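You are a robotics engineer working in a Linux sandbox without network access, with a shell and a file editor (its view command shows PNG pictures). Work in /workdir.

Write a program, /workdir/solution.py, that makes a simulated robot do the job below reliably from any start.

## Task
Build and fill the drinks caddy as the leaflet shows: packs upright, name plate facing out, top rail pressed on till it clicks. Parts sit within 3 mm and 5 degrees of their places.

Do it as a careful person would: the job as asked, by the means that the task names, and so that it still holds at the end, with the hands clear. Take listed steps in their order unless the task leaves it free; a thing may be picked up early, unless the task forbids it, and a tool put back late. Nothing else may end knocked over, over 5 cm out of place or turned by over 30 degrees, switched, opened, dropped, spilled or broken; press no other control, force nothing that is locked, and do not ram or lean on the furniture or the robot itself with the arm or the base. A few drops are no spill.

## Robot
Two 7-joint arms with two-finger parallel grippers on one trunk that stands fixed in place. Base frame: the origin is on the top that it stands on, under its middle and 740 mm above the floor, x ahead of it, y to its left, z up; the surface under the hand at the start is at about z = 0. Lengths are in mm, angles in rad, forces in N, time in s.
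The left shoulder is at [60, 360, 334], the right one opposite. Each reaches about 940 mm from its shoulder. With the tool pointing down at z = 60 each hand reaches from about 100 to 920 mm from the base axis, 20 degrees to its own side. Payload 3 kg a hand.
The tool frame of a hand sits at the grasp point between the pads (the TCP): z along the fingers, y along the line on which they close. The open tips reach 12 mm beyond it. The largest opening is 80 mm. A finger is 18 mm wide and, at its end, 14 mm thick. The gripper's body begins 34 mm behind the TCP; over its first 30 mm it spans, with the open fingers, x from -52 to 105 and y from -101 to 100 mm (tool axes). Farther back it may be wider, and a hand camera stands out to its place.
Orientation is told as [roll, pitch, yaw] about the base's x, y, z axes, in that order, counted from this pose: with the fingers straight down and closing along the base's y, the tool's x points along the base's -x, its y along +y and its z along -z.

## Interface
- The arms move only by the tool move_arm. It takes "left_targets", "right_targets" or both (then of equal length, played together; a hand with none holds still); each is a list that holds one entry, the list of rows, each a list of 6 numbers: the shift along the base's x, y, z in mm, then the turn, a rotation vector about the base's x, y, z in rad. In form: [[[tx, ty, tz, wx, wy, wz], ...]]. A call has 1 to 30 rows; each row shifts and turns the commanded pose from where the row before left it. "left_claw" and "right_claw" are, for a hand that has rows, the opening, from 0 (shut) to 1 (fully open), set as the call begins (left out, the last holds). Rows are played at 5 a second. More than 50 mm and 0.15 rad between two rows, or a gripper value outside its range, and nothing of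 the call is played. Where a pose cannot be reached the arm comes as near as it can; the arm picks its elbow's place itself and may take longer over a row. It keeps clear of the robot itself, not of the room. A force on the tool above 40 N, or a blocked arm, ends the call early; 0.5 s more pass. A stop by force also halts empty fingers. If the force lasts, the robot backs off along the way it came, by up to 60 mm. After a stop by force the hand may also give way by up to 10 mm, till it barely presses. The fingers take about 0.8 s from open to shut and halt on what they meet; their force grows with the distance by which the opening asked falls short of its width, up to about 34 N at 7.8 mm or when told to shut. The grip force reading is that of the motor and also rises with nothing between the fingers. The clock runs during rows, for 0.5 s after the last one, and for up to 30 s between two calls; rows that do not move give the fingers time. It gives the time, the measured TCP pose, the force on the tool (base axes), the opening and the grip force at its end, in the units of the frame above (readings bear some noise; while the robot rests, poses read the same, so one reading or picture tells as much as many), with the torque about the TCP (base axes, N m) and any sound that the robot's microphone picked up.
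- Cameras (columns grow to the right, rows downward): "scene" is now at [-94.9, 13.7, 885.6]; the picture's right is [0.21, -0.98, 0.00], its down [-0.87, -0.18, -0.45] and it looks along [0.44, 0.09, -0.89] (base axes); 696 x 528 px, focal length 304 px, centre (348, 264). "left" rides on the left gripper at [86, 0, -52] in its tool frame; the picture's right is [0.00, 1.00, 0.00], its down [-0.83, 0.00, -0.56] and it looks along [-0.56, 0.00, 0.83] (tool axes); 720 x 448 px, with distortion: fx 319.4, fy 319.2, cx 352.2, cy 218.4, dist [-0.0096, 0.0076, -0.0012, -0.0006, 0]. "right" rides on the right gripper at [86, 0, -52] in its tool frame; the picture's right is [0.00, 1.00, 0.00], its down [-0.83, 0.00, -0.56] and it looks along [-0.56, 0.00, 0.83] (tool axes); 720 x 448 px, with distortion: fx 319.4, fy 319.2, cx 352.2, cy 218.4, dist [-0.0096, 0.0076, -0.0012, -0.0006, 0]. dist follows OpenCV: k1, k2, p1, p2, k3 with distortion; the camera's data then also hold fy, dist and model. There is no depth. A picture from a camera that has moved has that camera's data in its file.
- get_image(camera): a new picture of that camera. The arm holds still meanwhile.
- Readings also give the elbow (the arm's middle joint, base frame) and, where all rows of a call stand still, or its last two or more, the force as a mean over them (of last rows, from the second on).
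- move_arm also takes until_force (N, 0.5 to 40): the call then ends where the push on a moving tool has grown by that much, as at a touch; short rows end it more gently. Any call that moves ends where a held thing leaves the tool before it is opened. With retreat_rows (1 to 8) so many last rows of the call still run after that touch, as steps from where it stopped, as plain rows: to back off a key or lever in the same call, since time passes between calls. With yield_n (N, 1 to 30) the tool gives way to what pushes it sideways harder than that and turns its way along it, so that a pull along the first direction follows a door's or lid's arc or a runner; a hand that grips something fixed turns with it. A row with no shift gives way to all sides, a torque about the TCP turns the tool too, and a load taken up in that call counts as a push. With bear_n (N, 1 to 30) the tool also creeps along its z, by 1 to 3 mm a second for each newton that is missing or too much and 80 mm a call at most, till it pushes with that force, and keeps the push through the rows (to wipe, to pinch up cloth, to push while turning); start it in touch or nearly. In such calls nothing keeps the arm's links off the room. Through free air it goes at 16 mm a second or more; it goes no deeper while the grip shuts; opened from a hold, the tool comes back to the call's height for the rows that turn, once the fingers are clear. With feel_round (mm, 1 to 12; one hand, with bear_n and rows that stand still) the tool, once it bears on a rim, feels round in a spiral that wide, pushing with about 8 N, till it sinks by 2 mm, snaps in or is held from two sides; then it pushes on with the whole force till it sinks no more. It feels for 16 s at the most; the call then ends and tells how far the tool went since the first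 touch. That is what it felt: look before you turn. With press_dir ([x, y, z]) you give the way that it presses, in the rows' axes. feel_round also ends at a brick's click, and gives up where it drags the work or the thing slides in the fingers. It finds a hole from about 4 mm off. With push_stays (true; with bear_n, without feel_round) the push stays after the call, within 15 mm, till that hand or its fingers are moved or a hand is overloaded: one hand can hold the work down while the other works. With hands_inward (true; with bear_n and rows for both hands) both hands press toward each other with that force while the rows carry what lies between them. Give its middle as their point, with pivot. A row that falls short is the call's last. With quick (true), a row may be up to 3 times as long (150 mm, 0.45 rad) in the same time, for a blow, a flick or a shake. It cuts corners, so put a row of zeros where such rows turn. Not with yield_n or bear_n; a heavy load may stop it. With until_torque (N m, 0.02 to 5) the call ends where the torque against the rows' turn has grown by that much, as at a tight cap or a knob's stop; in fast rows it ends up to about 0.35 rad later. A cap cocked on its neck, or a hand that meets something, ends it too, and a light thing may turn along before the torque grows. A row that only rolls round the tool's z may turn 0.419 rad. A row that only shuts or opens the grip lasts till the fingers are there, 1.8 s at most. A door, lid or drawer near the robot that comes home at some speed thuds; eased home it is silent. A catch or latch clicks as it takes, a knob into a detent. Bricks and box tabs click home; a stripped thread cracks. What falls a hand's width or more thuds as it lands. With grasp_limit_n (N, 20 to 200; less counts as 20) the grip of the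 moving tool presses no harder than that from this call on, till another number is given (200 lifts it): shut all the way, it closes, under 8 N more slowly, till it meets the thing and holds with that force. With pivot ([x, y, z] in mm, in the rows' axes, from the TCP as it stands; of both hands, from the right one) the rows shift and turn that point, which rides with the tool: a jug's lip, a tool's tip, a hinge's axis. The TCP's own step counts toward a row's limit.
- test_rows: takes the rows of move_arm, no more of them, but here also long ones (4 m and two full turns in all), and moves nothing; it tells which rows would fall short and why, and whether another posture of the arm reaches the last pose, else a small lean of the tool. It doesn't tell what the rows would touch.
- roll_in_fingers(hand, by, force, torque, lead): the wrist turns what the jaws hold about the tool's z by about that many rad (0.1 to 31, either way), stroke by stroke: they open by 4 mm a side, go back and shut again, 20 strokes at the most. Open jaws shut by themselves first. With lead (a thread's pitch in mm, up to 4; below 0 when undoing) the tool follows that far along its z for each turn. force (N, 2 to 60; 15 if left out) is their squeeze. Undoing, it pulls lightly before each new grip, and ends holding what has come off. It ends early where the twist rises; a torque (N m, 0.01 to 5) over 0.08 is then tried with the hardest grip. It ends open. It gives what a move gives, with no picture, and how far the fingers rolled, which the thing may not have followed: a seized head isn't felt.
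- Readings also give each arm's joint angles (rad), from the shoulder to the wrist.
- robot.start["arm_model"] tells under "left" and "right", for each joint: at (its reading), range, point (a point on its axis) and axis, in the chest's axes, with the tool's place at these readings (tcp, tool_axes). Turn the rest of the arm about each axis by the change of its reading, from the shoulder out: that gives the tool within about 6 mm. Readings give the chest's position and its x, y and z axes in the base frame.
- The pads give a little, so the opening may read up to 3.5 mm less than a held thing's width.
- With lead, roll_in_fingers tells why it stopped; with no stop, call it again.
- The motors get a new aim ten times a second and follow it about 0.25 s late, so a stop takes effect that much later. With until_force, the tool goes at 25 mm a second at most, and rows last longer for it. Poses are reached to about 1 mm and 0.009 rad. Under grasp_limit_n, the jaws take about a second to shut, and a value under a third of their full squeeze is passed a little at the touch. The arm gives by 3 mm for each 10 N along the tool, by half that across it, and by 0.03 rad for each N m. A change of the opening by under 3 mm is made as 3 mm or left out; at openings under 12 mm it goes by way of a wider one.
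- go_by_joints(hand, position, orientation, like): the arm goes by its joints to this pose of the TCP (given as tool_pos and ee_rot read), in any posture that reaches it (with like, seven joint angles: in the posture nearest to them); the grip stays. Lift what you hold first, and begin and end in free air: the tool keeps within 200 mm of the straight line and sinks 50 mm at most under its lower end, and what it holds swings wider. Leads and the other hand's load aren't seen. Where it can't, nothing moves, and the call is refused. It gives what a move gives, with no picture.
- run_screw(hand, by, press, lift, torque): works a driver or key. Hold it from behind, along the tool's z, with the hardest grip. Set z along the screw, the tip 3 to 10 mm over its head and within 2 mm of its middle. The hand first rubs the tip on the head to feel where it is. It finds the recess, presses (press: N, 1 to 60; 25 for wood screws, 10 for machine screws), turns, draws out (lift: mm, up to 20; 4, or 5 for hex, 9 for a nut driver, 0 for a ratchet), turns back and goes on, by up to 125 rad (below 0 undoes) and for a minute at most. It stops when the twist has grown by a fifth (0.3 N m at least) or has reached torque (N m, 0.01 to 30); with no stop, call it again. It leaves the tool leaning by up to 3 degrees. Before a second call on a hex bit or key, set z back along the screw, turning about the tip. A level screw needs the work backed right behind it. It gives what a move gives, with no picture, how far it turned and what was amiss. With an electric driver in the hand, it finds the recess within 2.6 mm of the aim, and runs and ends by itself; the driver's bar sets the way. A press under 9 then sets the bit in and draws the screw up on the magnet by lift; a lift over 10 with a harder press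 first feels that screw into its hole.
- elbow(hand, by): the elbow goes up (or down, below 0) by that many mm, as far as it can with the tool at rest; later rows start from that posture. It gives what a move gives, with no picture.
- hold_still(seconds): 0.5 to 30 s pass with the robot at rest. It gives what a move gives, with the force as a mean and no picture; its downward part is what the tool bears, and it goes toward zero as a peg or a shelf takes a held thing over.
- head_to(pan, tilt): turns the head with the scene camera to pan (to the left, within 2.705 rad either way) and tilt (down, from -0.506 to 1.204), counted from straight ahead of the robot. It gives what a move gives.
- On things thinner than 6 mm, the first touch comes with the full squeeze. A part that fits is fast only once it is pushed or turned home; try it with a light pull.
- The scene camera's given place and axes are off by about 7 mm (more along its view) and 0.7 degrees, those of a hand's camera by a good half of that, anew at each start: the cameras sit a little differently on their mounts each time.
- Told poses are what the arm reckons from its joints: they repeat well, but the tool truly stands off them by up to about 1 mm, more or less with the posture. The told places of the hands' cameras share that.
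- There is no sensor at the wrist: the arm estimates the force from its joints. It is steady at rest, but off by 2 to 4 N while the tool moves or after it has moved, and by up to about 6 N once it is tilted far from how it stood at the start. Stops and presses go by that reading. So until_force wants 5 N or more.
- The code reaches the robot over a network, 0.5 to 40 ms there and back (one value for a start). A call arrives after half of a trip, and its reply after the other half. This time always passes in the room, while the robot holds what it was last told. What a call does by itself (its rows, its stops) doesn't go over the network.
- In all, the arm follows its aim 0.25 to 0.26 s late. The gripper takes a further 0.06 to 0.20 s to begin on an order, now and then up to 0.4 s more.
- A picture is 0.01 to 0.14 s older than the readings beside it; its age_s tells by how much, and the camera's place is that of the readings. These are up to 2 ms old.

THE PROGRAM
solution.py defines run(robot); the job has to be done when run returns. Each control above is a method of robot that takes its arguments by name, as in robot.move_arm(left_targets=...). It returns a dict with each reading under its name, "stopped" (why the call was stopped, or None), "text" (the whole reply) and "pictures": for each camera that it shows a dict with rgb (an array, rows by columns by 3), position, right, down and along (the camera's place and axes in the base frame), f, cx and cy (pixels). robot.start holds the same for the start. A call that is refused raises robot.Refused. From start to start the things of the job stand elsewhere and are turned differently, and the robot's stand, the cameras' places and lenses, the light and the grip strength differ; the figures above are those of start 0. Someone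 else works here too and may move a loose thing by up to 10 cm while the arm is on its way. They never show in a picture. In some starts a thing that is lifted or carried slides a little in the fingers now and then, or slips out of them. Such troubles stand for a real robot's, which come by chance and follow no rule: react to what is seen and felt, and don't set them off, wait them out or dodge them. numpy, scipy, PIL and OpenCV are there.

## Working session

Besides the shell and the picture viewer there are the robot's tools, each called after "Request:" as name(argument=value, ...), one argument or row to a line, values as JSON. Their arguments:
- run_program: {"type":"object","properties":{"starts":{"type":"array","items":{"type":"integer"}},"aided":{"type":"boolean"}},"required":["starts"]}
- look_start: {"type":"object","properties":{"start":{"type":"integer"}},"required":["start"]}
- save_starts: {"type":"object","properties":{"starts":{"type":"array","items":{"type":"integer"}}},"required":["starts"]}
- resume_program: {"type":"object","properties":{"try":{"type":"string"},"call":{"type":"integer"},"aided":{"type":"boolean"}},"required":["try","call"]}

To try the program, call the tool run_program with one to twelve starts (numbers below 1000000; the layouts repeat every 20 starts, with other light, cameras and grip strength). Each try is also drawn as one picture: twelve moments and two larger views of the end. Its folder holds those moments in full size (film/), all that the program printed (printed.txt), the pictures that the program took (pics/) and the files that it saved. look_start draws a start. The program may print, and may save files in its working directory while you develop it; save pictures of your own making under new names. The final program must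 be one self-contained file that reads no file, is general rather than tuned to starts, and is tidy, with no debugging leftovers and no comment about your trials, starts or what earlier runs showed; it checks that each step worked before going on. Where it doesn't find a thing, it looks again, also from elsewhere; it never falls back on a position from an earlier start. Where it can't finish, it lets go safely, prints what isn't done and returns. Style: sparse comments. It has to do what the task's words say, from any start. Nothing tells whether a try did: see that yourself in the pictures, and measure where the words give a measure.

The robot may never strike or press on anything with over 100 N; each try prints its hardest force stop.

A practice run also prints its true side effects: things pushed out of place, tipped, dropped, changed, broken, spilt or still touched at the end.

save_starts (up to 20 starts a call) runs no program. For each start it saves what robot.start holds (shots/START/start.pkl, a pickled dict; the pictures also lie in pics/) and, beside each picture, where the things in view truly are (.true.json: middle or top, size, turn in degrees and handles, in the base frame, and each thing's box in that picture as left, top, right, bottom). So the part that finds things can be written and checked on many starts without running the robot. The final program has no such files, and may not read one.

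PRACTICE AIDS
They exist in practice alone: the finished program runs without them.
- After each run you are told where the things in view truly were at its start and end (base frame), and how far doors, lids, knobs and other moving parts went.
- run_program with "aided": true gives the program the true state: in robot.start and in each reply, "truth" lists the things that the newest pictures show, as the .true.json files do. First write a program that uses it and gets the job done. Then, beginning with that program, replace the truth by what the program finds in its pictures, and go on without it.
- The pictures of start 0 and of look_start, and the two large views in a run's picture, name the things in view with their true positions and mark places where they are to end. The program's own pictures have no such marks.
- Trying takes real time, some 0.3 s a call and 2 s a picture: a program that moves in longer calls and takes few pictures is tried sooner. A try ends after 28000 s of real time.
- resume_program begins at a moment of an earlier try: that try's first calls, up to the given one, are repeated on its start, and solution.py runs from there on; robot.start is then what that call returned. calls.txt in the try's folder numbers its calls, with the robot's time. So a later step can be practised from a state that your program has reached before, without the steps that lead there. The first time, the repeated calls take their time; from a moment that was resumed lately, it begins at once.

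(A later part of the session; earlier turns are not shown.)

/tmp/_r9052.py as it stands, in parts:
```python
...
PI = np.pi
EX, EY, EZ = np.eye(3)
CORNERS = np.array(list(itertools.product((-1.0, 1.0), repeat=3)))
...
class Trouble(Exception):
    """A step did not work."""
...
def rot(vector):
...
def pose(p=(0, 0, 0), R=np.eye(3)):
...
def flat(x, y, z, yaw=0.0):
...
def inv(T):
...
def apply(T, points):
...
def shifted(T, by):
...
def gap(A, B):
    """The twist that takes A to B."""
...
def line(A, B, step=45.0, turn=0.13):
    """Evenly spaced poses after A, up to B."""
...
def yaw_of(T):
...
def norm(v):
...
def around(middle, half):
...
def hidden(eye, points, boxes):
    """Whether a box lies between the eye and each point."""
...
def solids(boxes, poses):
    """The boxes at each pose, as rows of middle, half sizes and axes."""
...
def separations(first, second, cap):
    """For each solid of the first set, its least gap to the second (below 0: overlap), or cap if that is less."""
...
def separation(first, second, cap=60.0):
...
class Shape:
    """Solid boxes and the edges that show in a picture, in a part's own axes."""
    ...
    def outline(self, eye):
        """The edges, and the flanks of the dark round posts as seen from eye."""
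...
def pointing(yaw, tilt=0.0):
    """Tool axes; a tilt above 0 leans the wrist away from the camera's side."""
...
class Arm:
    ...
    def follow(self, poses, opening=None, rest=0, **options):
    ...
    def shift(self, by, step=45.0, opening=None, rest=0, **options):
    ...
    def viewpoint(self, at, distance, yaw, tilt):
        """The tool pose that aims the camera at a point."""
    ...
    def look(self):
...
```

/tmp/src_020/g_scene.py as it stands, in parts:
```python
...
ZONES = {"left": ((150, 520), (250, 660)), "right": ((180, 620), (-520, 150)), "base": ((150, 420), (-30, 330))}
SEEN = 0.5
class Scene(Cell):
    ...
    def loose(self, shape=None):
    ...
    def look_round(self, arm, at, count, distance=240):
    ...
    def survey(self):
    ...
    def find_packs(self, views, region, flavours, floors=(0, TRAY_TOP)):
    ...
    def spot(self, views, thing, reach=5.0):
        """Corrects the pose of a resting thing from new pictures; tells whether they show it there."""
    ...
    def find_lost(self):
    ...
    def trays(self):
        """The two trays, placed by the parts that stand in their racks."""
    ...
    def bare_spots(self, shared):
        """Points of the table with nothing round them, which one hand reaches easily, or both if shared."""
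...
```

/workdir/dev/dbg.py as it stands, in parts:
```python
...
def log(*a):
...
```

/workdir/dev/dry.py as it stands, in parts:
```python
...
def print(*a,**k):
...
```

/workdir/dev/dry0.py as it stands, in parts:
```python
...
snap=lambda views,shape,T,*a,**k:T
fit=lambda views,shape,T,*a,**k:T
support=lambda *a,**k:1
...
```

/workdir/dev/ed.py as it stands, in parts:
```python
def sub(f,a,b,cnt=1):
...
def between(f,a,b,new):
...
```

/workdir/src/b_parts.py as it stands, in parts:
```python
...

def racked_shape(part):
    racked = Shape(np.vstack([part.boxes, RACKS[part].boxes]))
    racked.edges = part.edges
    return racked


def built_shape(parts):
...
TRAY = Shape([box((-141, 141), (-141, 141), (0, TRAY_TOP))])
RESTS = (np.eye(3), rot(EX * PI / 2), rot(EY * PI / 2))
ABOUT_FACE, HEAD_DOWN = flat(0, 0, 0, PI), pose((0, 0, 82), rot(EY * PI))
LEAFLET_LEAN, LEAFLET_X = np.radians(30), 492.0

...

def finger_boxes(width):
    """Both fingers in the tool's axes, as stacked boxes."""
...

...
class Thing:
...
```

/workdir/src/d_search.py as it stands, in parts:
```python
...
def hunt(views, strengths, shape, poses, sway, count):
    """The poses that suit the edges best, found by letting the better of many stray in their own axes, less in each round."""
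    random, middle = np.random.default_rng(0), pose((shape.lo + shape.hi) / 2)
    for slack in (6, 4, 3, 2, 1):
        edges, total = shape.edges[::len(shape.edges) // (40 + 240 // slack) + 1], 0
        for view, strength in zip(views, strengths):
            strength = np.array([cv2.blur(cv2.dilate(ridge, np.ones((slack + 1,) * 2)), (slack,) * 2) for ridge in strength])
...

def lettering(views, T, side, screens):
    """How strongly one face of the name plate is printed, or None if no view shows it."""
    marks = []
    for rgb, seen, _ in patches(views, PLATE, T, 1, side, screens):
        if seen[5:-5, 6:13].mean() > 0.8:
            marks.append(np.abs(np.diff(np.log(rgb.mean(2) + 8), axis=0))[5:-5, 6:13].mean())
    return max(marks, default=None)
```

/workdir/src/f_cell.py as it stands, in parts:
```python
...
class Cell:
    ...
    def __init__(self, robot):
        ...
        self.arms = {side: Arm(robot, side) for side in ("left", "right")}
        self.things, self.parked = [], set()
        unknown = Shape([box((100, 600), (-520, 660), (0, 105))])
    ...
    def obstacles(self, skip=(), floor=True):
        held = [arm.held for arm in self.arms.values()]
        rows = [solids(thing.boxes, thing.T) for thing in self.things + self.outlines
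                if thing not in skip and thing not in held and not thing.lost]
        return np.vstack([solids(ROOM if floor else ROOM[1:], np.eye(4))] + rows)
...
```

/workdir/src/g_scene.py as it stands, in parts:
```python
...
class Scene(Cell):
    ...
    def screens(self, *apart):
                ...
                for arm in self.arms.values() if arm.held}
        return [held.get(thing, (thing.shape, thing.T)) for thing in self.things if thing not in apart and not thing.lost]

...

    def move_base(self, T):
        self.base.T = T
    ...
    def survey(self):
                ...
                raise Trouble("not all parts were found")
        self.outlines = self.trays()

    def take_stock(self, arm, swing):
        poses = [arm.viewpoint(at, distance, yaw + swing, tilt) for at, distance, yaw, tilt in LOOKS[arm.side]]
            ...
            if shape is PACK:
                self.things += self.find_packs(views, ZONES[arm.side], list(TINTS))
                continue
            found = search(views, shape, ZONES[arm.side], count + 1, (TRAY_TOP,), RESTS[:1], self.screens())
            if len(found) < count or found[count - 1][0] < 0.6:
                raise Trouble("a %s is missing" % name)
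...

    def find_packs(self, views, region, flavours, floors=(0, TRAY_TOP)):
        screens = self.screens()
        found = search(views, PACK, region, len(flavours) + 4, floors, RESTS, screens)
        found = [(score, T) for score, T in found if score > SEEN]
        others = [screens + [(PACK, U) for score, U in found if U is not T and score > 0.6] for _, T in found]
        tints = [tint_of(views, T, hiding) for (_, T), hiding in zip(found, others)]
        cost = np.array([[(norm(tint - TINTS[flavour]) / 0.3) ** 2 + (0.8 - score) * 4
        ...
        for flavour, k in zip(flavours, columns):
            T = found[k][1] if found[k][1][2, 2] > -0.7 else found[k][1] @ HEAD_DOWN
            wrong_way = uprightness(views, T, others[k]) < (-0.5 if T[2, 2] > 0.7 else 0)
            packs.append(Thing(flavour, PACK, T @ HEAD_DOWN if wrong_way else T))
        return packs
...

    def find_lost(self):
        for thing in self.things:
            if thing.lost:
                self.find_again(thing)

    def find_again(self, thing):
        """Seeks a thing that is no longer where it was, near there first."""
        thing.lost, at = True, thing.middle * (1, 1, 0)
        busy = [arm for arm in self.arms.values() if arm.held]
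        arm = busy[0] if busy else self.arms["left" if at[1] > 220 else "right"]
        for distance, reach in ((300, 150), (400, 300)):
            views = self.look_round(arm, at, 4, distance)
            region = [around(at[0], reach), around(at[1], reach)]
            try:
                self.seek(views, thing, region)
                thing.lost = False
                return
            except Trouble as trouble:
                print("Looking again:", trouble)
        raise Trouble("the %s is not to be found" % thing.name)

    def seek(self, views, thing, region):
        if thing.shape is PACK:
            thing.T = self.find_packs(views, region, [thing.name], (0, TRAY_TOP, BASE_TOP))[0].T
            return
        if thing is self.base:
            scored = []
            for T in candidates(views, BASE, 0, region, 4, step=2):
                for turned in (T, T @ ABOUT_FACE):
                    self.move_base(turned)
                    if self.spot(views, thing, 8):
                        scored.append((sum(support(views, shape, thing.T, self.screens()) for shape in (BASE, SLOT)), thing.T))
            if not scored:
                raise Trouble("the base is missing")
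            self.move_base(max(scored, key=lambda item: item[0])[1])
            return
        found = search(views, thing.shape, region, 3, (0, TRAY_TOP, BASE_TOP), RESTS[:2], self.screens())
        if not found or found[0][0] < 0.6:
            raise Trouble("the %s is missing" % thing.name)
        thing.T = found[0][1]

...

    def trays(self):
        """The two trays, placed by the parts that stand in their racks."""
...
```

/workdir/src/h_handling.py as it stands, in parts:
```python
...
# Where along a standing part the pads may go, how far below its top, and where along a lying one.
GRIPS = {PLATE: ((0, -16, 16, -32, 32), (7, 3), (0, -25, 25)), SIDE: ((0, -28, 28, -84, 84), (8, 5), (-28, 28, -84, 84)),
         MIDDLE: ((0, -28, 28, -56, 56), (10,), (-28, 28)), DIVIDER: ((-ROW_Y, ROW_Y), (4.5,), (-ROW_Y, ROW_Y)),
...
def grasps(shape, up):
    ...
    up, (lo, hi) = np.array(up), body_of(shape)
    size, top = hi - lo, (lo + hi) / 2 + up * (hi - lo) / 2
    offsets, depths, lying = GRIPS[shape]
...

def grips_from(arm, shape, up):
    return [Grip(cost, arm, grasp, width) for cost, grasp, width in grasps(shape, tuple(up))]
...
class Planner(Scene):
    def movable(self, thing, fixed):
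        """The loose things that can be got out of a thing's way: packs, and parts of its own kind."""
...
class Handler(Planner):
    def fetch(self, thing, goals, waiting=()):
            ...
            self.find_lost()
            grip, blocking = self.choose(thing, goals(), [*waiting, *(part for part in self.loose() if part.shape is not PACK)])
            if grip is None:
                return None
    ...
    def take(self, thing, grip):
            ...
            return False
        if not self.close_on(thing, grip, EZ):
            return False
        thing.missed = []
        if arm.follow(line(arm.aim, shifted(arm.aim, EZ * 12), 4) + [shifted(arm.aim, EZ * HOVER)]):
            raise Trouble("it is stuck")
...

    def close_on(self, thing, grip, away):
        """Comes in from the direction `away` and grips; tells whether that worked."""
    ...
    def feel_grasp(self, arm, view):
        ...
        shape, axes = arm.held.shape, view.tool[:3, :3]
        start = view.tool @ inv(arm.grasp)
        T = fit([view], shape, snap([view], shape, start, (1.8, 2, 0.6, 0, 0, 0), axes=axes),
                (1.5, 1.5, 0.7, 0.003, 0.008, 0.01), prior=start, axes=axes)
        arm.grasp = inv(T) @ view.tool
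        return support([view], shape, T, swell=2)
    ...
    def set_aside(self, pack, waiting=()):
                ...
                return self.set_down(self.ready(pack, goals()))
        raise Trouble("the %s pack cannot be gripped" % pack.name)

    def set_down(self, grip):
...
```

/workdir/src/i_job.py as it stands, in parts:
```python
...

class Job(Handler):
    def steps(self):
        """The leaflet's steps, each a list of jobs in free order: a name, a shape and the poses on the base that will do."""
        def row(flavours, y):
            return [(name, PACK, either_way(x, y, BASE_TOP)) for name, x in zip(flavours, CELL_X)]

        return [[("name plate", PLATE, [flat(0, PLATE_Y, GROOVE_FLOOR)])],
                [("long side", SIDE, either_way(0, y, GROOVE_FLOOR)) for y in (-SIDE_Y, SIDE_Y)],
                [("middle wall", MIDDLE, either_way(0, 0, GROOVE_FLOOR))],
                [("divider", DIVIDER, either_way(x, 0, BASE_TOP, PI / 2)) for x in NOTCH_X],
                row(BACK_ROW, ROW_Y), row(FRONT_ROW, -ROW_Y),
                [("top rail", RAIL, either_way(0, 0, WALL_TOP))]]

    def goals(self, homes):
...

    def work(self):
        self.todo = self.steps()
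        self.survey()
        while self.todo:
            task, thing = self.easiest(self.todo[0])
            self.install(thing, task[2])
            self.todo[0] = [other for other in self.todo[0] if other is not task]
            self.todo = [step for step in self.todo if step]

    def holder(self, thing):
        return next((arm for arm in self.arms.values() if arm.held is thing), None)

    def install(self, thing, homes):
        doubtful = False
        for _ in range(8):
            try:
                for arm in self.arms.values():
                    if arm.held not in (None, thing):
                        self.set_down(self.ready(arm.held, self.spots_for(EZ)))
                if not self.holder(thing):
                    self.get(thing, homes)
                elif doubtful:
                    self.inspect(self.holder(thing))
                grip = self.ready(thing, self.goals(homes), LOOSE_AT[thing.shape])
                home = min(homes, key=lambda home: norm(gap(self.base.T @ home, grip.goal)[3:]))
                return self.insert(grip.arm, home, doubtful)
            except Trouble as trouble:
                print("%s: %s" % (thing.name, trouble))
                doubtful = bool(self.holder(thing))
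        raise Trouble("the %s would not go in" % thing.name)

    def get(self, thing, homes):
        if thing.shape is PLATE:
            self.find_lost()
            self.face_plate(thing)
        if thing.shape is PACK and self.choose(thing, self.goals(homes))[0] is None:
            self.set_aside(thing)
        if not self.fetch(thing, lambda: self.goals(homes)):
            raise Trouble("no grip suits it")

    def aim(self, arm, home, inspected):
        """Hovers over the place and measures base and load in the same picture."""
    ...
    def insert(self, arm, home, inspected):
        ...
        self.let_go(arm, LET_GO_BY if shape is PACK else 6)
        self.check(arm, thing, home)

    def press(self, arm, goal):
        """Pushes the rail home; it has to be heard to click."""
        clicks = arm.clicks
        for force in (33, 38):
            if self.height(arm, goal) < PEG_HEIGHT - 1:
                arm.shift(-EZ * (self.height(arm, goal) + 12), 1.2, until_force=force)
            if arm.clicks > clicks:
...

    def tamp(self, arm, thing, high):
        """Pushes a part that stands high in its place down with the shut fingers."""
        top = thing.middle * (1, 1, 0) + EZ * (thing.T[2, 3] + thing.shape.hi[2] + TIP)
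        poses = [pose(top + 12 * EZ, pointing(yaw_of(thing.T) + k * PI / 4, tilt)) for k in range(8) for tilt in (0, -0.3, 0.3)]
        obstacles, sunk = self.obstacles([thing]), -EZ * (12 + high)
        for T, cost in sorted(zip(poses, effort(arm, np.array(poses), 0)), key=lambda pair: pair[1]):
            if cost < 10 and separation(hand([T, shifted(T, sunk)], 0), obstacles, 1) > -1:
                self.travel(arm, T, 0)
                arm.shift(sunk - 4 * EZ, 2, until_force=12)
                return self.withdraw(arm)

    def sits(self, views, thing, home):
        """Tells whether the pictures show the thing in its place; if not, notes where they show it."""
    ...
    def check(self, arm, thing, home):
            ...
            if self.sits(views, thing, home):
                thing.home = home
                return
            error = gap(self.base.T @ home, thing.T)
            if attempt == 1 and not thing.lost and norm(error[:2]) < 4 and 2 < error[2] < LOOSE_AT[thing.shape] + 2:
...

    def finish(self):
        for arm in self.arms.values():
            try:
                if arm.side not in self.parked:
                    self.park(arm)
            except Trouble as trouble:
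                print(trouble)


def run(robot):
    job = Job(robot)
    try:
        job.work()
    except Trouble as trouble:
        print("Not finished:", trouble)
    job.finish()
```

View /workdir/v/m.png

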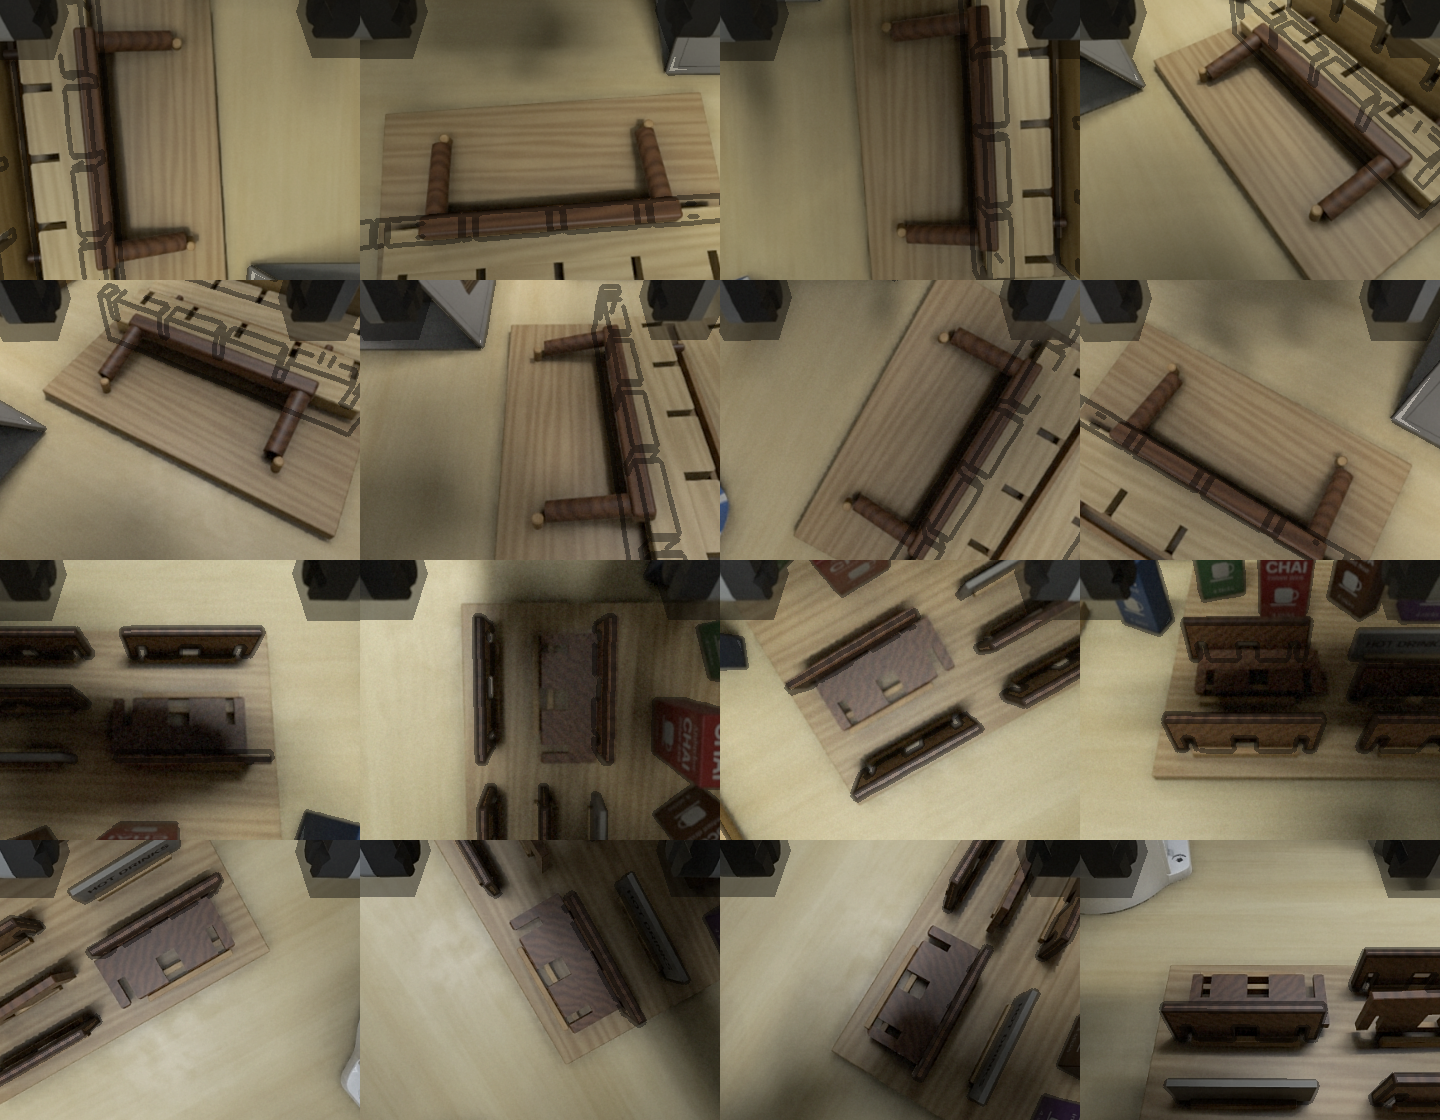

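```bash
cd /workdir; cat > /tmp/e.py <<'EOF'
from ed import *
# ---- search
sub('d_search.py','''        edges, total = shape.edges[::len(shape.edges) // (40 + 240 // slack) + 1], 0
''','''        edges, total = outline[::len(outline) // (40 + 240 // slack) + 1], 0
''')
sub('d_search.py','''    random, middle = np.random.default_rng(0), pose((shape.lo + shape.hi) / 2)
''','''    random, middle, outline = np.random.default_rng(0), pose((shape.lo + shape.hi) / 2), shape.outline(1e4 * EY)
''')
between('d_search.py','def lettering(',None,'''def lettering(views, T, side, screens):
    """How strongly one face of the name plate is printed above and below its middle, or None if no view shows it."""
    marks = []
    for rgb, seen, _ in patches(views, PLATE, T, 1, side, screens):
        if seen[5:-5, 4:13].mean() > 0.8:
            ink = np.abs(np.diff(np.log(rgb.mean(2) + 8), axis=0))[5:-5].mean(0)
            marks.append((ink[9:13].mean(), ink[4:8].mean()))
    return max(marks, key=max, default=None)
''')
sub('b_parts.py','''def racked_shape(part):
    racked = Shape(np.vstack([part.boxes, RACKS[part].boxes]))
    racked.edges = part.edges
    return racked
''','''def racked_shape(part):
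    """A part as it shows on its tray, with its foot behind the rack if it has one."""
    racked = copy.copy(part)
    racked.boxes = np.vstack([part.boxes, *([RACKS[part].boxes] if part in RACKS else [])])
    return racked
''')
sub('b_parts.py','''RESTS = (np.eye(3), rot(EX * PI / 2), rot(EY * PI / 2))
ABOUT_FACE, HEAD_DOWN = flat(0, 0, 0, PI), pose((0, 0, 82), rot(EY * PI))
''','''STANDING = (np.eye(3),)
PACK_RESTS, PART_RESTS = (STANDING + (rot(EX * PI / 2), rot(turn * PI / 2)) for turn in (EY, -EX))
ABOUT_FACE = flat(0, 0, 0, PI)
''')
sub('b_parts.py','''def finger_boxes(width):''','''def head_down(shape):
    return pose((0, 0, shape.hi[2]), rot(EY * PI))


def finger_boxes(width):''')
# ---- cell
sub('f_cell.py','self.things, self.parked = [], set()','self.things, self.racks, self.parked = [], [], set()')
sub('f_cell.py','for thing in self.things + self.outlines\n','for thing in self.things + self.racks + self.outlines\n')
# ---- scene
sub('g_scene.py','''for thing in self.things if thing not in apart and not thing.lost]''','''for thing in self.things + self.racks
                if thing not in apart and not thing.lost]''')
sub('g_scene.py','''        self.outlines = self.trays()
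''','''        self.outlines = self.trays()
        self.racks = [Thing("rack", RACKS[thing.shape], thing.T) for thing in self.things if thing.shape in RACKS]
''')
sub('g_scene.py','''                self.things += self.find_packs(views, ZONES[arm.side], list(TINTS))
                continue
            found = search(views, shape, ZONES[arm.side], count + 1, (TRAY_TOP,), RESTS[:1], self.screens())
''','''                found = search(views, PACK, ZONES[arm.side], count + 4, (0, TRAY_TOP), PACK_RESTS, self.screens())
                self.things += self.name_packs(views, found, list(TINTS))
                continue
            found = search(views, racked_shape(shape), ZONES[arm.side], count + 1, (TRAY_TOP,), STANDING, self.screens())
''')
sub('g_scene.py','''    def find_packs(self, views, region, flavours, floors=(0, TRAY_TOP)):
        screens = self.screens()
        found = search(views, PACK, region, len(flavours) + 4, floors, RESTS, screens)
        found = [(score, T) for score, T in found if score > SEEN]
        others = [screens + [(PACK, U) for score, U in found if U is not T and score > 0.6] for _, T in found]
''','''    def name_packs(self, views, found, flavours):
        """Picks the packs of these flavours from found poses, by their colours."""
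        screens, found = self.screens(), [(score, T) for score, T in found if score > SEEN]
        others = [screens + [(PACK, U) for score, U in found if score > 0.6 and not overlaps(PACK, T, [(PACK, U)], 6)] for _, T in found]
''')
sub('g_scene.py','found[k][1] @ HEAD_DOWN','found[k][1] @ head_down(PACK)')
sub('g_scene.py','T @ HEAD_DOWN if wrong_way','T @ head_down(PACK) if wrong_way')
between('g_scene.py','    def find_lost(self):','    def trays(self):','''    def find_lost(self):
        for _ in range(6):
            for thing in [thing for thing in self.things if thing.lost][:1]:
                self.find_again(thing)

    def find_again(self, thing):
        """Seeks a thing that is no longer where it was, near there first, and notes neighbours that are gone too."""
        thing.lost, thing.missed, at = True, [], thing.middle * (1, 1, 0)
        arm = self.watcher(at)
        for distance, reach in ((270, 70 + np.max(thing.shape.hi - thing.shape.lo) / 2 + 50 * (thing.shape in (BASE, PACK))), (400, 300)):
            views = self.look_round(arm, at + 15 * EZ, 5, distance)
            for other in self.loose():
                if not other.lost and not self.holder(other) and norm((other.middle - at)[:2]) < 100:
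                    other.lost = support(views, other.shape, other.T, self.screens(other), 1) < 0.35
            try:
                (self.seek_base if thing is self.base else self.seek)(views, thing, [around(x, reach) for x in at[:2]])
                thing.lost = False
                return
            except Trouble as trouble:
                print("Looking again:", trouble)
        raise Trouble("the %s is not to be found" % thing.name)

    def seek_base(self, views, base, region):
        scored = []
        for T in candidates(views, BASE, 0, region, 4, step=2):
            for turned in (T, T @ ABOUT_FACE):
                self.move_base(turned)
                if self.spot(views, base, 8):
                    scored.append((sum(support(views, shape, base.T, self.screens()) for shape in (BASE, SLOT)), base.T))
        if not scored:
            raise Trouble("the base is missing")
        self.move_base(max(scored, key=lambda item: item[0])[1])

    def seek(self, views, thing, region):
        shape, screens = thing.shape, self.screens()
        found = search(views, shape, region, 3, FLOORS, PACK_RESTS if shape is PACK else PART_RESTS, screens)
        if len(views) > 2:
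            slanted = search_fallen(views, shape, region, screens, [(tray.shape, tray.T) for tray in self.outlines])
            found += [(score - 0.02, T) for score, T in slanted[:4]]
        score, T = max(found, key=lambda item: item[0], default=(0, None))
        if score < 0.6:
            raise Trouble("the %s is missing" % thing.name)
        if shape is PACK:
            T = self.name_packs(views, found, [thing.name])[0].T
        thing.T = T @ head_down(PLATE) if shape is PLATE and T[2, 2] < -0.7 else T

    def read_plate(self, plate):
        """Turns the name plate's axes so that its print stands upright on the face toward -y, as far as pictures tell."""
        def merit(T, side):
            eye, face = apply(T, arm.mount[:3, 3]), apply(plate.T, [(x, 2.2 * side, z) for x in (-30, 0, 30) for z in (10, 24)])
            if any(hidden(apply(inv(at), eye), apply(inv(at), face), shape.boxes).sum() > 1 for shape, at in self.screens(plate)):
                return 0
            return side * plate.T[:3, 1] @ (eye - plate.middle) / norm(eye - plate.middle)

        arm, marks = self.watcher(plate.middle), {}
        poses = self.usable(arm, [arm.viewpoint(plate.middle, distance, yaw, tilt) for distance in (220, 270)
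                                  for yaw in np.arange(16) * PI / 8 for tilt in (-0.2, 0, 0.15, 0.3)], 15)
        for side in sorted((-1, 1), key=lambda side: side * plate.T[0, 1]):
            for T in [T for T in sorted(poses, key=lambda T: -round(5 * merit(T, side)))[:2] if merit(T, side) > 0.25]:
                views = [self.view(arm, T)]
                if not self.spot(views, plate):
                    plate.lost = True
                    raise Trouble("it is no longer there")
                mark = lettering(views, plate.T, side, self.screens(plate))
                if mark:
                    marks[side] = mark
                    break
            if max(marks.get(side, [0])) > 0.03:
                break
        if marks:
            side = max(marks, key=lambda side: max(marks[side]))
            if len(marks) == 1 and max(marks[side]) < 0.018:
                side = -side
            elif marks[side][1] > marks[side][0]:
                plate.T = plate.T @ head_down(PLATE)
            if side > 0:
                plate.T = plate.T @ ABOUT_FACE

''')
sub('g_scene.py','''    def move_base(self, T):''','''    def holder(self, thing):
        return next((arm for arm in self.arms.values() if arm.held is thing), None)

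    def watcher(self, at):
        """The arm to look at a place with: the one at work, or else the nearer."""
        return next((arm for arm in self.arms.values() if arm.held), self.arms["left" if at[1] > 220 else "right"])

    def move_base(self, T):''')
# ---- grips
between('h_handling.py','GRIPS = {','TILTS =','''GRIPS = {PLATE: ((0, 16, 32), (7, 3), (0, 25)), SIDE: ((0, 28, 84), (8, 5), (0, 28, 84, 118)),
         MIDDLE: ((0, 28, 56), (10,), (0, 28, 56, 118)), DIVIDER: ((ROW_Y,), (4.5,), (ROW_Y,)),
         RAIL: ((0, 25), (7.5,), (0, 40)), PACK: ((0,), (10, 5), (0, 16, 32))}
''')
between('h_handling.py','    size, top = hi - lo, (lo + hi)','def grips_from','''    size, (offsets, depths, lying) = hi - lo, GRIPS[shape]
    bites, tilts = [(depth, 0) for depth in (depths if up[2] else (11, 6, 2))], TILTS
    if up[1] and shape is not PACK:
        # A fallen part is pinched by its edges with the fingertips, askew where the hand cannot share its slant.
        bites = [(overlap + size[2] / 2 * abs(skew) - TIP, skew) for overlap in (14, 9, 5.4, 3)
                 for skew in (0, -0.15, 0.15, -0.3, 0.3) if overlap + size[2] * abs(skew) < 20]
        tilts = TILTS[:5]
    offsets = sorted({x * side for x in (offsets if up[2] else lying) for side in (-1, 1)}, key=lambda x: (abs(x), x))
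    found, body, height = [], solids(shape.boxes, np.eye(4)), size @ np.abs(up)
    for across in np.eye(3)[(up == 0) & (size < 60)]:
        along = np.cross(across, up)
        for x, (depth, skew), yaw, tilt in itertools.product(offsets, bites, (0, PI), tilts):
            axes = np.c_[along, across, up] @ rot(EX * skew)
            grasp = pose((lo + hi) / 2, axes) @ pose((x, 0, height / 2 - depth), pointing(yaw, tilt))
            if abs(x) + 8 < size @ np.abs(along) / 2 and separation(solids(np.vstack([HAND, LENS]), grasp), body) > 1:
                cost = abs(x) / 25 + 0.1 * (bites[0][0] - depth) + 10 * abs(skew) + abs(across[0] * up[2])
                found.append((cost + abs(up[0]) * (3 * across[2] + size[0] / 50), grasp, size @ np.abs(axes[:, 1])))
    return found


''')
sub('h_handling.py','''        start = view.tool @ inv(arm.grasp)
        T = fit([view], shape, snap([view], shape, start, (1.8, 2, 0.6, 0, 0, 0), axes=axes),
                (1.5, 1.5, 0.7, 0.003, 0.008, 0.01), prior=start, axes=axes)
''','''        start, spans, sigmas = view.tool @ inv(arm.grasp), (1.8, 2, 0.6, 0, 0, 0), (1.5, 1.5, 0.7, 0.003, 0.008, 0.01)
        if by_edges(arm.grasp):
            spans, sigmas = (2, 2, 3, 0.2, 0.06, 0), (1.5, 1.5, 2, 0.1, 0.04, 0.01)
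        T = fit([view], shape, snap([view], shape, start, spans, axes=axes), sigmas, prior=start, axes=axes)
''')
sub('h_handling.py','''def grips_from(''','''def by_edges(grasp):
    return abs(grasp[2, 1]) > 0.5


def grips_from(''')
sub('h_handling.py','''            grip, blocking = self.choose(thing, goals(), [*waiting, *(part for part in self.loose() if part.shape is not PACK)])
''','''            grip, blocking = self.choose(thing, goals(), [*waiting, *self.parts()])
''')
sub('h_handling.py','''    def movable(self, thing, fixed):''','''    def parts(self):
        return [thing for thing in self.loose() if thing.shape is not PACK]

    def movable(self, thing, fixed):''')
sub('h_handling.py','''    def close_on(self, thing, grip, away):''','''    def fingertip(self, arms, thing, moves):
        """An arm and a tool pose that put the shut fingers on a thing's top, with room to go on by each of the moves."""
        lo, hi = body_of(thing.shape)
        top = apply(thing.T, (lo + hi) / 2) + EZ * (TIP + ((hi - lo) / 2 / np.maximum(np.abs(thing.T[2, :3]), 1e-3)).min())
        poses = np.array([pose(top, pointing(yaw_of(thing.T) + k * PI / 4, tilt)) for k in range(8) for tilt in TILTS[:7]])
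        ways = np.array([[shifted(T, move) for move in moves] for T in poses])
        room = separations(hand(ways, 0), self.obstacles([thing]), 6).reshape(len(poses), -1).min(1)
        options = [(cost - free / 2, arm, T) for arm in arms for T, free, cost in
                   zip(poses, room, np.maximum(effort(arm, ways[:, 0], 0), effort(arm, ways[:, -1], HOVER))) if cost < 10 and free > -1]
        return min(options, key=lambda option: option[0], default=(None,) * 3)[1:]

    def drag(self, thing, goals):
        """Slides a thing that no grip suits to where one will, with the fingertips bearing on it."""
        start, obstacles = thing.T, self.obstacles([thing])
        long = (thing.shape.hi - thing.shape.lo).argmax()
        axes = rot(EZ * np.arctan2(start[1, long], start[0, long]))
        moves = [axes @ (a, b, 0) for a in (0, -60, 60, -120, 120) for b in (0, -18, 18, -36, 36, -70, 70)]
        for move in sorted(moves, key=norm)[1:]:
            way = np.linspace(0 * move, move, 9)
            room = [separation(solids(thing.shape.boxes, shifted(start, step + 2.5 * EZ)), obstacles, 1) for step in way]
            arm, T = self.fingertip(self.arms.values(), thing, way - 2 * EZ) if min(room) > room[0] - 2 else (None, None)
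            thing.T = shifted(start, move)
            suits = arm and self.choose(thing, goals, self.parts())[0]
            thing.T = start
            if suits:
                self.travel(arm, shifted(T, EZ * HOVER), 0)
                arm.follow(line(shifted(T, 24 * EZ), shifted(T, -8 * EZ), 3), until_force=7)
                arm.shift(move, 5, bear_n=8, press_dir=[0, 0, -1])
                arm.aim, thing.T, thing.lost = arm.T, shifted(start, move), True
                return self.withdraw(arm)
        raise Trouble("no grip suits it")

    def close_on(self, thing, grip, away):''')
sub('h_handling.py','''        raise Trouble("the %s pack cannot be gripped" % pack.name)
''','''        self.drag(pack, self.spots_for(upward(pack.T)))
''')
sub('h_handling.py','''        if not self.close_on(thing, grip, EZ):
            return False
''','''        if not self.close_on(thing, grip, EZ):
            thing.lost = not self.spot([arm.look()], thing)
            return False
''')
sub('g_scene.py','thing.lost, thing.missed, at = True, [], thing.middle','thing.lost, at = True, thing.middle')
# ---- job
between('i_job.py','    def work(self):','    def aim(self','''    def work(self):
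        self.survey()
        setbacks = 0
        while self.todo:
            try:
                self.empty_hands()
                self.find_lost()
                task, thing = self.easiest(self.todo[0])
                self.install(thing, task[2])
            except Trouble as trouble:
                setbacks += 1
                if setbacks > 7:
                    raise
                print("Trying again:", trouble)
                continue
            self.todo[0] = [other for other in self.todo[0] if other is not task]
            self.todo, setbacks = [step for step in self.todo if step], 0

    def install(self, thing, homes):
        """Takes a part and puts it in its place, trying again for as long as it is still in hand."""
        if thing.shape is PLATE:
            self.read_plate(thing)
        if thing.shape is PACK and self.choose(thing, self.goals(homes))[0] is None:
            self.set_aside(thing)
        if not self.fetch(thing, lambda: self.goals(homes)):
            self.drag(thing, self.goals(homes))
            raise Trouble("the %s lay where no grip suited it" % thing.name)
        for attempt in range(6):
            try:
                if attempt:
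                    self.inspect(self.holder(thing))
                grip = self.ready(thing, self.goals(homes), LOOSE_AT[thing.shape])
                home = min(homes, key=lambda home: norm(gap(self.base.T @ home, grip.goal)[3:]))
                return self.insert(grip.arm, home, attempt > 0)
            except Trouble as trouble:
                if not self.holder(thing):
                    raise
                print("Trying again:", trouble)
        raise Trouble("the %s would not go in" % thing.name)

''')
sub('i_job.py','''class Job(Handler):
    def steps(self):
        """The leaflet's steps, each a list of jobs in free order: a name, a shape and the poses on the base that will do."""
        def row(flavours, y):
            return [(name, PACK, either_way(x, y, BASE_TOP)) for name, x in zip(flavours, CELL_X)]

        return [[("name plate", PLATE, [flat(0, PLATE_Y, GROOVE_FLOOR)])],
                [("long side", SIDE, either_way(0, y, GROOVE_FLOOR)) for y in (-SIDE_Y, SIDE_Y)],
                [("middle wall", MIDDLE, either_way(0, 0, GROOVE_FLOOR))],
                [("divider", DIVIDER, either_way(x, 0, BASE_TOP, PI / 2)) for x in NOTCH_X],
                row(BACK_ROW, ROW_Y), row(FRONT_ROW, -ROW_Y),
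                [("top rail", RAIL, either_way(0, 0, WALL_TOP))]]
''','''def steps():
    """The leaflet's steps, each a list of tasks in free order: a name, a shape and the poses on the base that will do."""
    def row(flavours, y):
        return [(name, PACK, either_way(x, y, BASE_TOP)) for name, x in zip(flavours, CELL_X)]

    return [[("name plate", PLATE, [flat(0, PLATE_Y, GROOVE_FLOOR)])],
            [("long side", SIDE, either_way(0, y, GROOVE_FLOOR)) for y in (-SIDE_Y, SIDE_Y)],
            [("middle wall", MIDDLE, either_way(0, 0, GROOVE_FLOOR))],
            [("divider", DIVIDER, either_way(x, 0, BASE_TOP, PI / 2)) for x in NOTCH_X],
            row(BACK_ROW, ROW_Y), row(FRONT_ROW, -ROW_Y),
            [("top rail", RAIL, either_way(0, 0, WALL_TOP))]]


class Job(Handler):
    def __init__(self, robot):
        super().__init__(robot)
        self.todo = steps()
''')
between('i_job.py','    def tamp(self','    def sits(','''    def tamp(self, arm, thing, high):
        """Pushes a part that stands high in its place down with the shut fingers."""
        arm, T = self.fingertip([arm], thing, np.outer((12, -high), EZ))
        if arm:
            self.travel(arm, shifted(T, 12 * EZ), 0)
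            arm.shift(-EZ * (high + 16), 2, until_force=12)
            self.withdraw(arm)

''')
sub('i_job.py','''        self.check(arm, thing, home)

''','''        self.check(arm, thing, home)
        if shape is PLATE:
            self.read_plate(thing)
            if norm(gap(self.base.T @ home, thing.T)[3:]) > 1:
                raise Trouble("the name plate is the wrong way round")
        thing.T, thing.home = self.base.T @ home, home

''')
sub('i_job.py','''                thing.home = home
                return
''','''                return
''')
between('i_job.py','    def finish(self):',None,'''    def finish(self):
        try:
            self.empty_hands()
        except Trouble as trouble:
            print(trouble)
        for arm in self.arms.values():
            try:
                if arm.side not in self.parked:
                    self.park(arm)
            except Trouble as trouble:
                print(trouble)


def run(robot):
    job = Job(robot)
    try:
        job.work()
    except Trouble as trouble:
        print("Giving up:", trouble)
        print("Not done:", ", ".join(name for step in job.todo for name, _, _ in step))
    finally:
        job.finish()
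''')
open('/workdir/src/h_handling.py','a').write('''
    def lay_down(self, arm):
        """Puts a part on the bare table as it is held, or else on what lies below it."""
        thing, T = arm.held, arm.T @ inv(arm.grasp)
        corners = apply(T, np.where(CORNERS > 0, thing.shape.hi, thing.shape.lo))
        foot = np.r_[corners.mean(0)[:2], corners[:, 2].min()]
        poses = [flat(*spot[:2], HOVER, yaw) @ shifted(arm.T, -foot) for spot in self.bare_spots(False) for yaw in np.arange(8) * PI / 4]
        for pose_above in self.usable(arm, poses, 20, 6)[:1] if poses else ():
            self.travel(arm, pose_above)
        arm.shift(-EZ * (arm.T[2, 3] - TIP / 2), 4, until_force=7)
        self.let_go(arm, 20)
        thing.lost = True

    def empty_hands(self):
        for arm in self.arms.values():
            if arm.held and arm.held.shape is PACK:
                try:
                    self.set_down(self.ready(arm.held, self.spots_for(EZ)))
                except Trouble as trouble:
                    print("Trying again:", trouble)
        for arm in self.arms.values():
            if arm.held:
                self.lay_down(arm)
''')
EOF
PYTHONPATH=dev python3 /tmp/e.py; grep -n "RESTS\|HEAD_DOWN\|face_plate\|find_packs" src/*.py dev/dry*.py dev/fake.py dev/run_survey.py; cat dev/dry0.py dev/dry.py dev/dr.sh dev/fake.py dev/dv.py
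```

```text
src/b_parts.py:143:PACK_RESTS, PART_RESTS = (STANDING + (rot(EX * PI / 2), rot(turn * PI / 2)) for turn in (EY, -EX))
src/g_scene.py:88:                found = search(views, PACK, ZONES[arm.side], count + 4, (0, TRAY_TOP), PACK_RESTS, self.screens())
src/g_scene.py:187:        found = search(views, shape, region, 3, FLOORS, PACK_RESTS if shape is PACK else PART_RESTS, screens)
dev/dry0.py:37:    def face_plate(s,plate):
class Dry(Job):
    def survey(s):
        n=s.n; T=json.load(open(f'shots/{n}/pics/000_scene.true.json'))['things']
        sh={'caddy':BASE,'long':SIDE,'thick':MIDDLE,'dark':DIVIDER,'name':PLATE}; nm={'long':'long side','thick':'middle wall','dark':'divider','name':'name plate'}
        for t in T:
            k=t['name'].split()[0]; c=t['centre']; yaw=np.radians(t['yaw'])
            if k=='caddy': s.base.T=flat(c[0],c[1],0,yaw); s.things.append(s.base)
            elif k in sh: s.things.append(Thing(nm[k],sh[k],flat(c[0],c[1],10,yaw+PI/2*(k=='dark'))))
            elif k in TINTS:
                if t['tilt']<10: R=rot(EZ*yaw)
                elif c[2]==23 and t['tilt']==90: R=rot(EZ*(yaw+PI/2*s.alt))@rot(EY*PI/2*s.flip)
                else: R=rot(EZ*yaw)@rot(EX*np.radians(t['tilt'])*(s.flip if t['tilt']>85 else 1))
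                s.things.append(Thing(k,PACK,pose(c-R@(0,0,41),R)))
        dy=-100*(n in (2,5,6,18))
        for x,y in ((226,-55),(272,-55),(318,-55),(226,-195),(272,-195)):
            if min(norm(d.T[:2,3]-(x,y+dy)) for d in s.loose(DIVIDER))>30: s.things.append(Thing('divider',DIVIDER,flat(x,y+dy,10,PI/2)))
        m=s.loose(MIDDLE)[0]
        for k in (70,135):
            U=m.T@flat(0,-k*np.sign(m.T[0,1]),0)
            if min(norm(d.T[:2,3]-U[:2,3]) for d in s.loose(SIDE))>30: s.things.append(Thing('long side',SIDE,U))
        m=s.loose(MIDDLE)[0]; s.things.append(Thing('top rail',RAIL,m.T@flat(0,70*np.sign(m.T[0,1]),0)))
        dy=-100*(n in (2,5,6,18)); s.leaflet.T=leaning(492,180+dy); s.things.append(s.leaflet); s.outlines=s.trays()
        for k,spots in (('orange',[(457,-92),(460,-20),(410,50),(520,-420)]),('coffee',[(463,-125),(500,-380),(450,-400)]),('mint',[(420,-23),(410,50),(520,-420)]),('cocoa',[(396,-165),(500,-380),(450,-400)]),('chai',[(380,-89),(420,-100),(460,-20),(410,50),(520,-420)]),('malt',[(446,-17),(420,40),(500,-380),(450,-400)])):
            if k not in [t.name for t in s.things]:
                for x,y in spots:
                    U=flat(x,y+dy,10,-PI/2)
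                    if not overlaps(PACK,U,s.screens(),-1+1e-3): break
                s.things.append(Thing(k,PACK,U))
    def spot(s,*a): return True
    def feel_grasp(s,*a): return 1
    def hand_over(s,giver,goals):
        th=giver.held; Job.hand_over(s,giver,goals); s.log.append('<H%d,%d>'%(giver.meet,s.other(giver).postures([s.other(giver).T])[1][0]))
    def let_go(s,arm,*a):
        arm.meet=arm.postures([arm.T])[1][0]; Job.let_go(s,arm,*a)
    def close_on(s,thing,grip,away):
        s.robot.w=grip.width; return Job.close_on(s,thing,grip,away)
    def face_plate(s,plate):
        if s.face: plate.T=plate.T@ABOUT_FACE; s.face=0
    def press(s,arm,goal): arm.shift(-EZ*10)
    def check(s,arm,thing,home): thing.home,thing.T=home,s.base.T@home
    def take(s,thing,grip):
        r=Job.take(s,thing,grip); a=thing.T@grip.grasp
        s.log.append('%s%s(%.1f%s;c%.0f)'%(thing.name[:3],'' if grip.arm.side=='right' else '/L',np.arccos(-a[2,2]*.99999),',x%d'%grip.grasp[0,3] if abs(grip.grasp[0,3])>24 else '',grip.cost))
        return r
    def set_down(s,grip):
        s.log.append('>aside' if grip.goal[2,2]>.9 else '>lying'); Job.set_down(s,grip)
    def insert(s,arm,home,i):
        b=s.base.T@home@arm.grasp; s.log.append('>%.1f;%d '%(np.arccos(-b[2,2]*.99999),arm.postures([b])[1][0])); Job.insert(s,arm,home,i)
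class FR(FakeRobot):
    def move_arm(s,**k):
        for h in ('left','right'):
            if h+'_claw' in k: s.state[h+'_width']=k[h+'_claw']*80 or s.w-1
        return FakeRobot.move_arm(s,**k)
Arm.look=lambda s:None
Dry.face=int(os.environ.get('FACE',0))

snap=lambda views,shape,T,*a,**k:T
fit=lambda views,shape,T,*a,**k:T
support=lambda *a,**k:1

_route=Job.route
def route(s,arm,target):
    try: return _route(s,arm,target)
    except Trouble:
        poses,q=s.waypoints(arm,[arm.aim,target],True)
        print('NO WAY',arm.side,arm.held and arm.held.name,arm.aim[:3,3],arm.aim[:3,2],'->',target[:3,3],target[:3,2],'q',q[:2],'room',s.clearance(arm,poses).round(0)[:14]); raise
Job.route=route
_p=print
def print(*a,**k):
    _p(*a,**k)
    if 'no grip' in str(a) or 'could not' in str(a) or 'cannot' in str(a): raise KeyError(str(a))
for n in eval(os.environ.get('N','range(20)')):
    t0=time.time(); r=FR(n); j=Dry(r); j.n=n; j.log=[]; j.alt=0; j.flip=int(os.environ.get('F',1))
    try: j.work(); j.finish()
    except (Trouble,KeyError) as e: _p('FAIL')
    _p(n,'rows',r.rows,'%.0fs'%(time.time()-t0),''.join(j.log),flush=True)
#!/bin/bash
cd /workdir; export OMP_NUM_THREADS=1
echo "$@" | tr ' ' '\n' | xargs -P2 -I{} bash -c 'N="({},)" timeout 250 dev/r.sh dev/fake.py dev/dry0.py dev/dry.py > /tmp/dry_{}.txt 2>&1; cat /tmp/dry_{}.txt'
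class FakeRobot:
    class Refused(Exception): pass
    def __init__(s,n):
        s.start=pickle.load(open(f'shots/{n}/start.pkl','rb')); s.state=dict(s.start); s.rows=0
        for h in ('left','right'): s.state[h+'_joint angles']=[*s.state[h+'_joint angles'][:2],0,*s.state[h+'_joint angles'][3:]]
        s.start['truth']=json.load(open(f'shots/{n}/pics/000_scene.true.json'))['things']
    def move_arm(s,**k):
        for h in ('left','right'):
            if h+'_targets' in k:
                T=pose(s.state[h+'_tool_pos'],Rotation.from_euler('xyz',s.state[h+'_ee_rot']).as_matrix()@DOWN)
                for r in k[h+'_targets'][0]:
                    assert norm(np.array(r[:3]))<=50 and norm(np.array(r[3:]))<=.15,r
                    T=nudged(T,np.array(r)); s.rows+=1
                s.state[h+'_tool_pos']=T[:3,3]; s.state[h+'_ee_rot']=Rotation.from_matrix(T[:3,:3]@DOWN).as_euler('xyz')
        return s.state
    def get_image(s,camera): return s.start
import json,glob,os,sys,pickle,time
from PIL import Image
np.set_printoptions(precision=3,suppress=True,linewidth=170)
class FakeArm:
    def __init__(s,start,hand):
        p=start['pictures'][hand]
        ax=Rotation.from_matrix(np.array([p[k] for k in ('right','down','along')]).T).as_matrix()
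        tool=pose(start[hand+'_tool_pos'],Rotation.from_euler('xyz',start[hand+'_ee_rot']).as_matrix()@np.diag([-1.,1,-1]))
        s.mount=inv(tool)@pose(p['position'],ax); s.mount_error=np.eye(4); s.width=80.; s.doubt=6.; s.name=hand
def loadpic(f):
    d=json.load(open(f.replace('.png','.json'))); d['rgb']=np.array(Image.open(f).convert('RGB')); return d
def getview(run,i,arms,width=80):
    f=glob.glob(f'{run}/pics/{i:03d}_[lr]*.png')[0]; h=f.split('_')[-1][:-4]
    arms[h].width=width
    v=View(loadpic(f),arms[h]); v.file=f; return v
def draw(v,items,scale=2,screens=(),gamma=0.8,crop=None):
    im=(255*(v.rgb/255)**gamma).astype(np.uint8); im=cv2.resize(im,None,fx=scale,fy=scale,interpolation=cv2.INTER_CUBIC)
    for shape,T in items:
        E=Edges(v,shape,T,4,screens)
        if not E.count: continue
        off,r=E.match(1.5); ed=shape.outline(apply(inv(T),v.camera[:3,3]))
        for k,o,rr in zip(E.index,off,r):
            uv=(v.project(apply(T,ed[k,:6].reshape(2,3)))+.5)*scale-.5
            col=(0,255,0) if abs(o)<0.7 and rr>.3 else (255,255,0) if abs(o)<1.5 and rr>.3 else (255,0,0)
            m=uv.mean(0); uv=m+(uv-m)*0.6
            cv2.line(im,tuple((uv[0]*16).astype(int)),tuple((uv[1]*16).astype(int)),col,1,cv2.LINE_AA,4)
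    return np.ascontiguousarray(im[::-1,::-1])
def save(ims,f='v/a.png',cols=2):
    h=max(i.shape[0] for i in ims); w=max(i.shape[1] for i in ims)
    M=np.zeros((h*((len(ims)+cols-1)//cols),w*cols,3),np.uint8)
    for k,i in enumerate(ims): M[(k//cols)*h:(k//cols)*h+i.shape[0],(k%cols)*w:(k%cols)*w+i.shape[1]]=i
    Image.fromarray(M).save(f)
```

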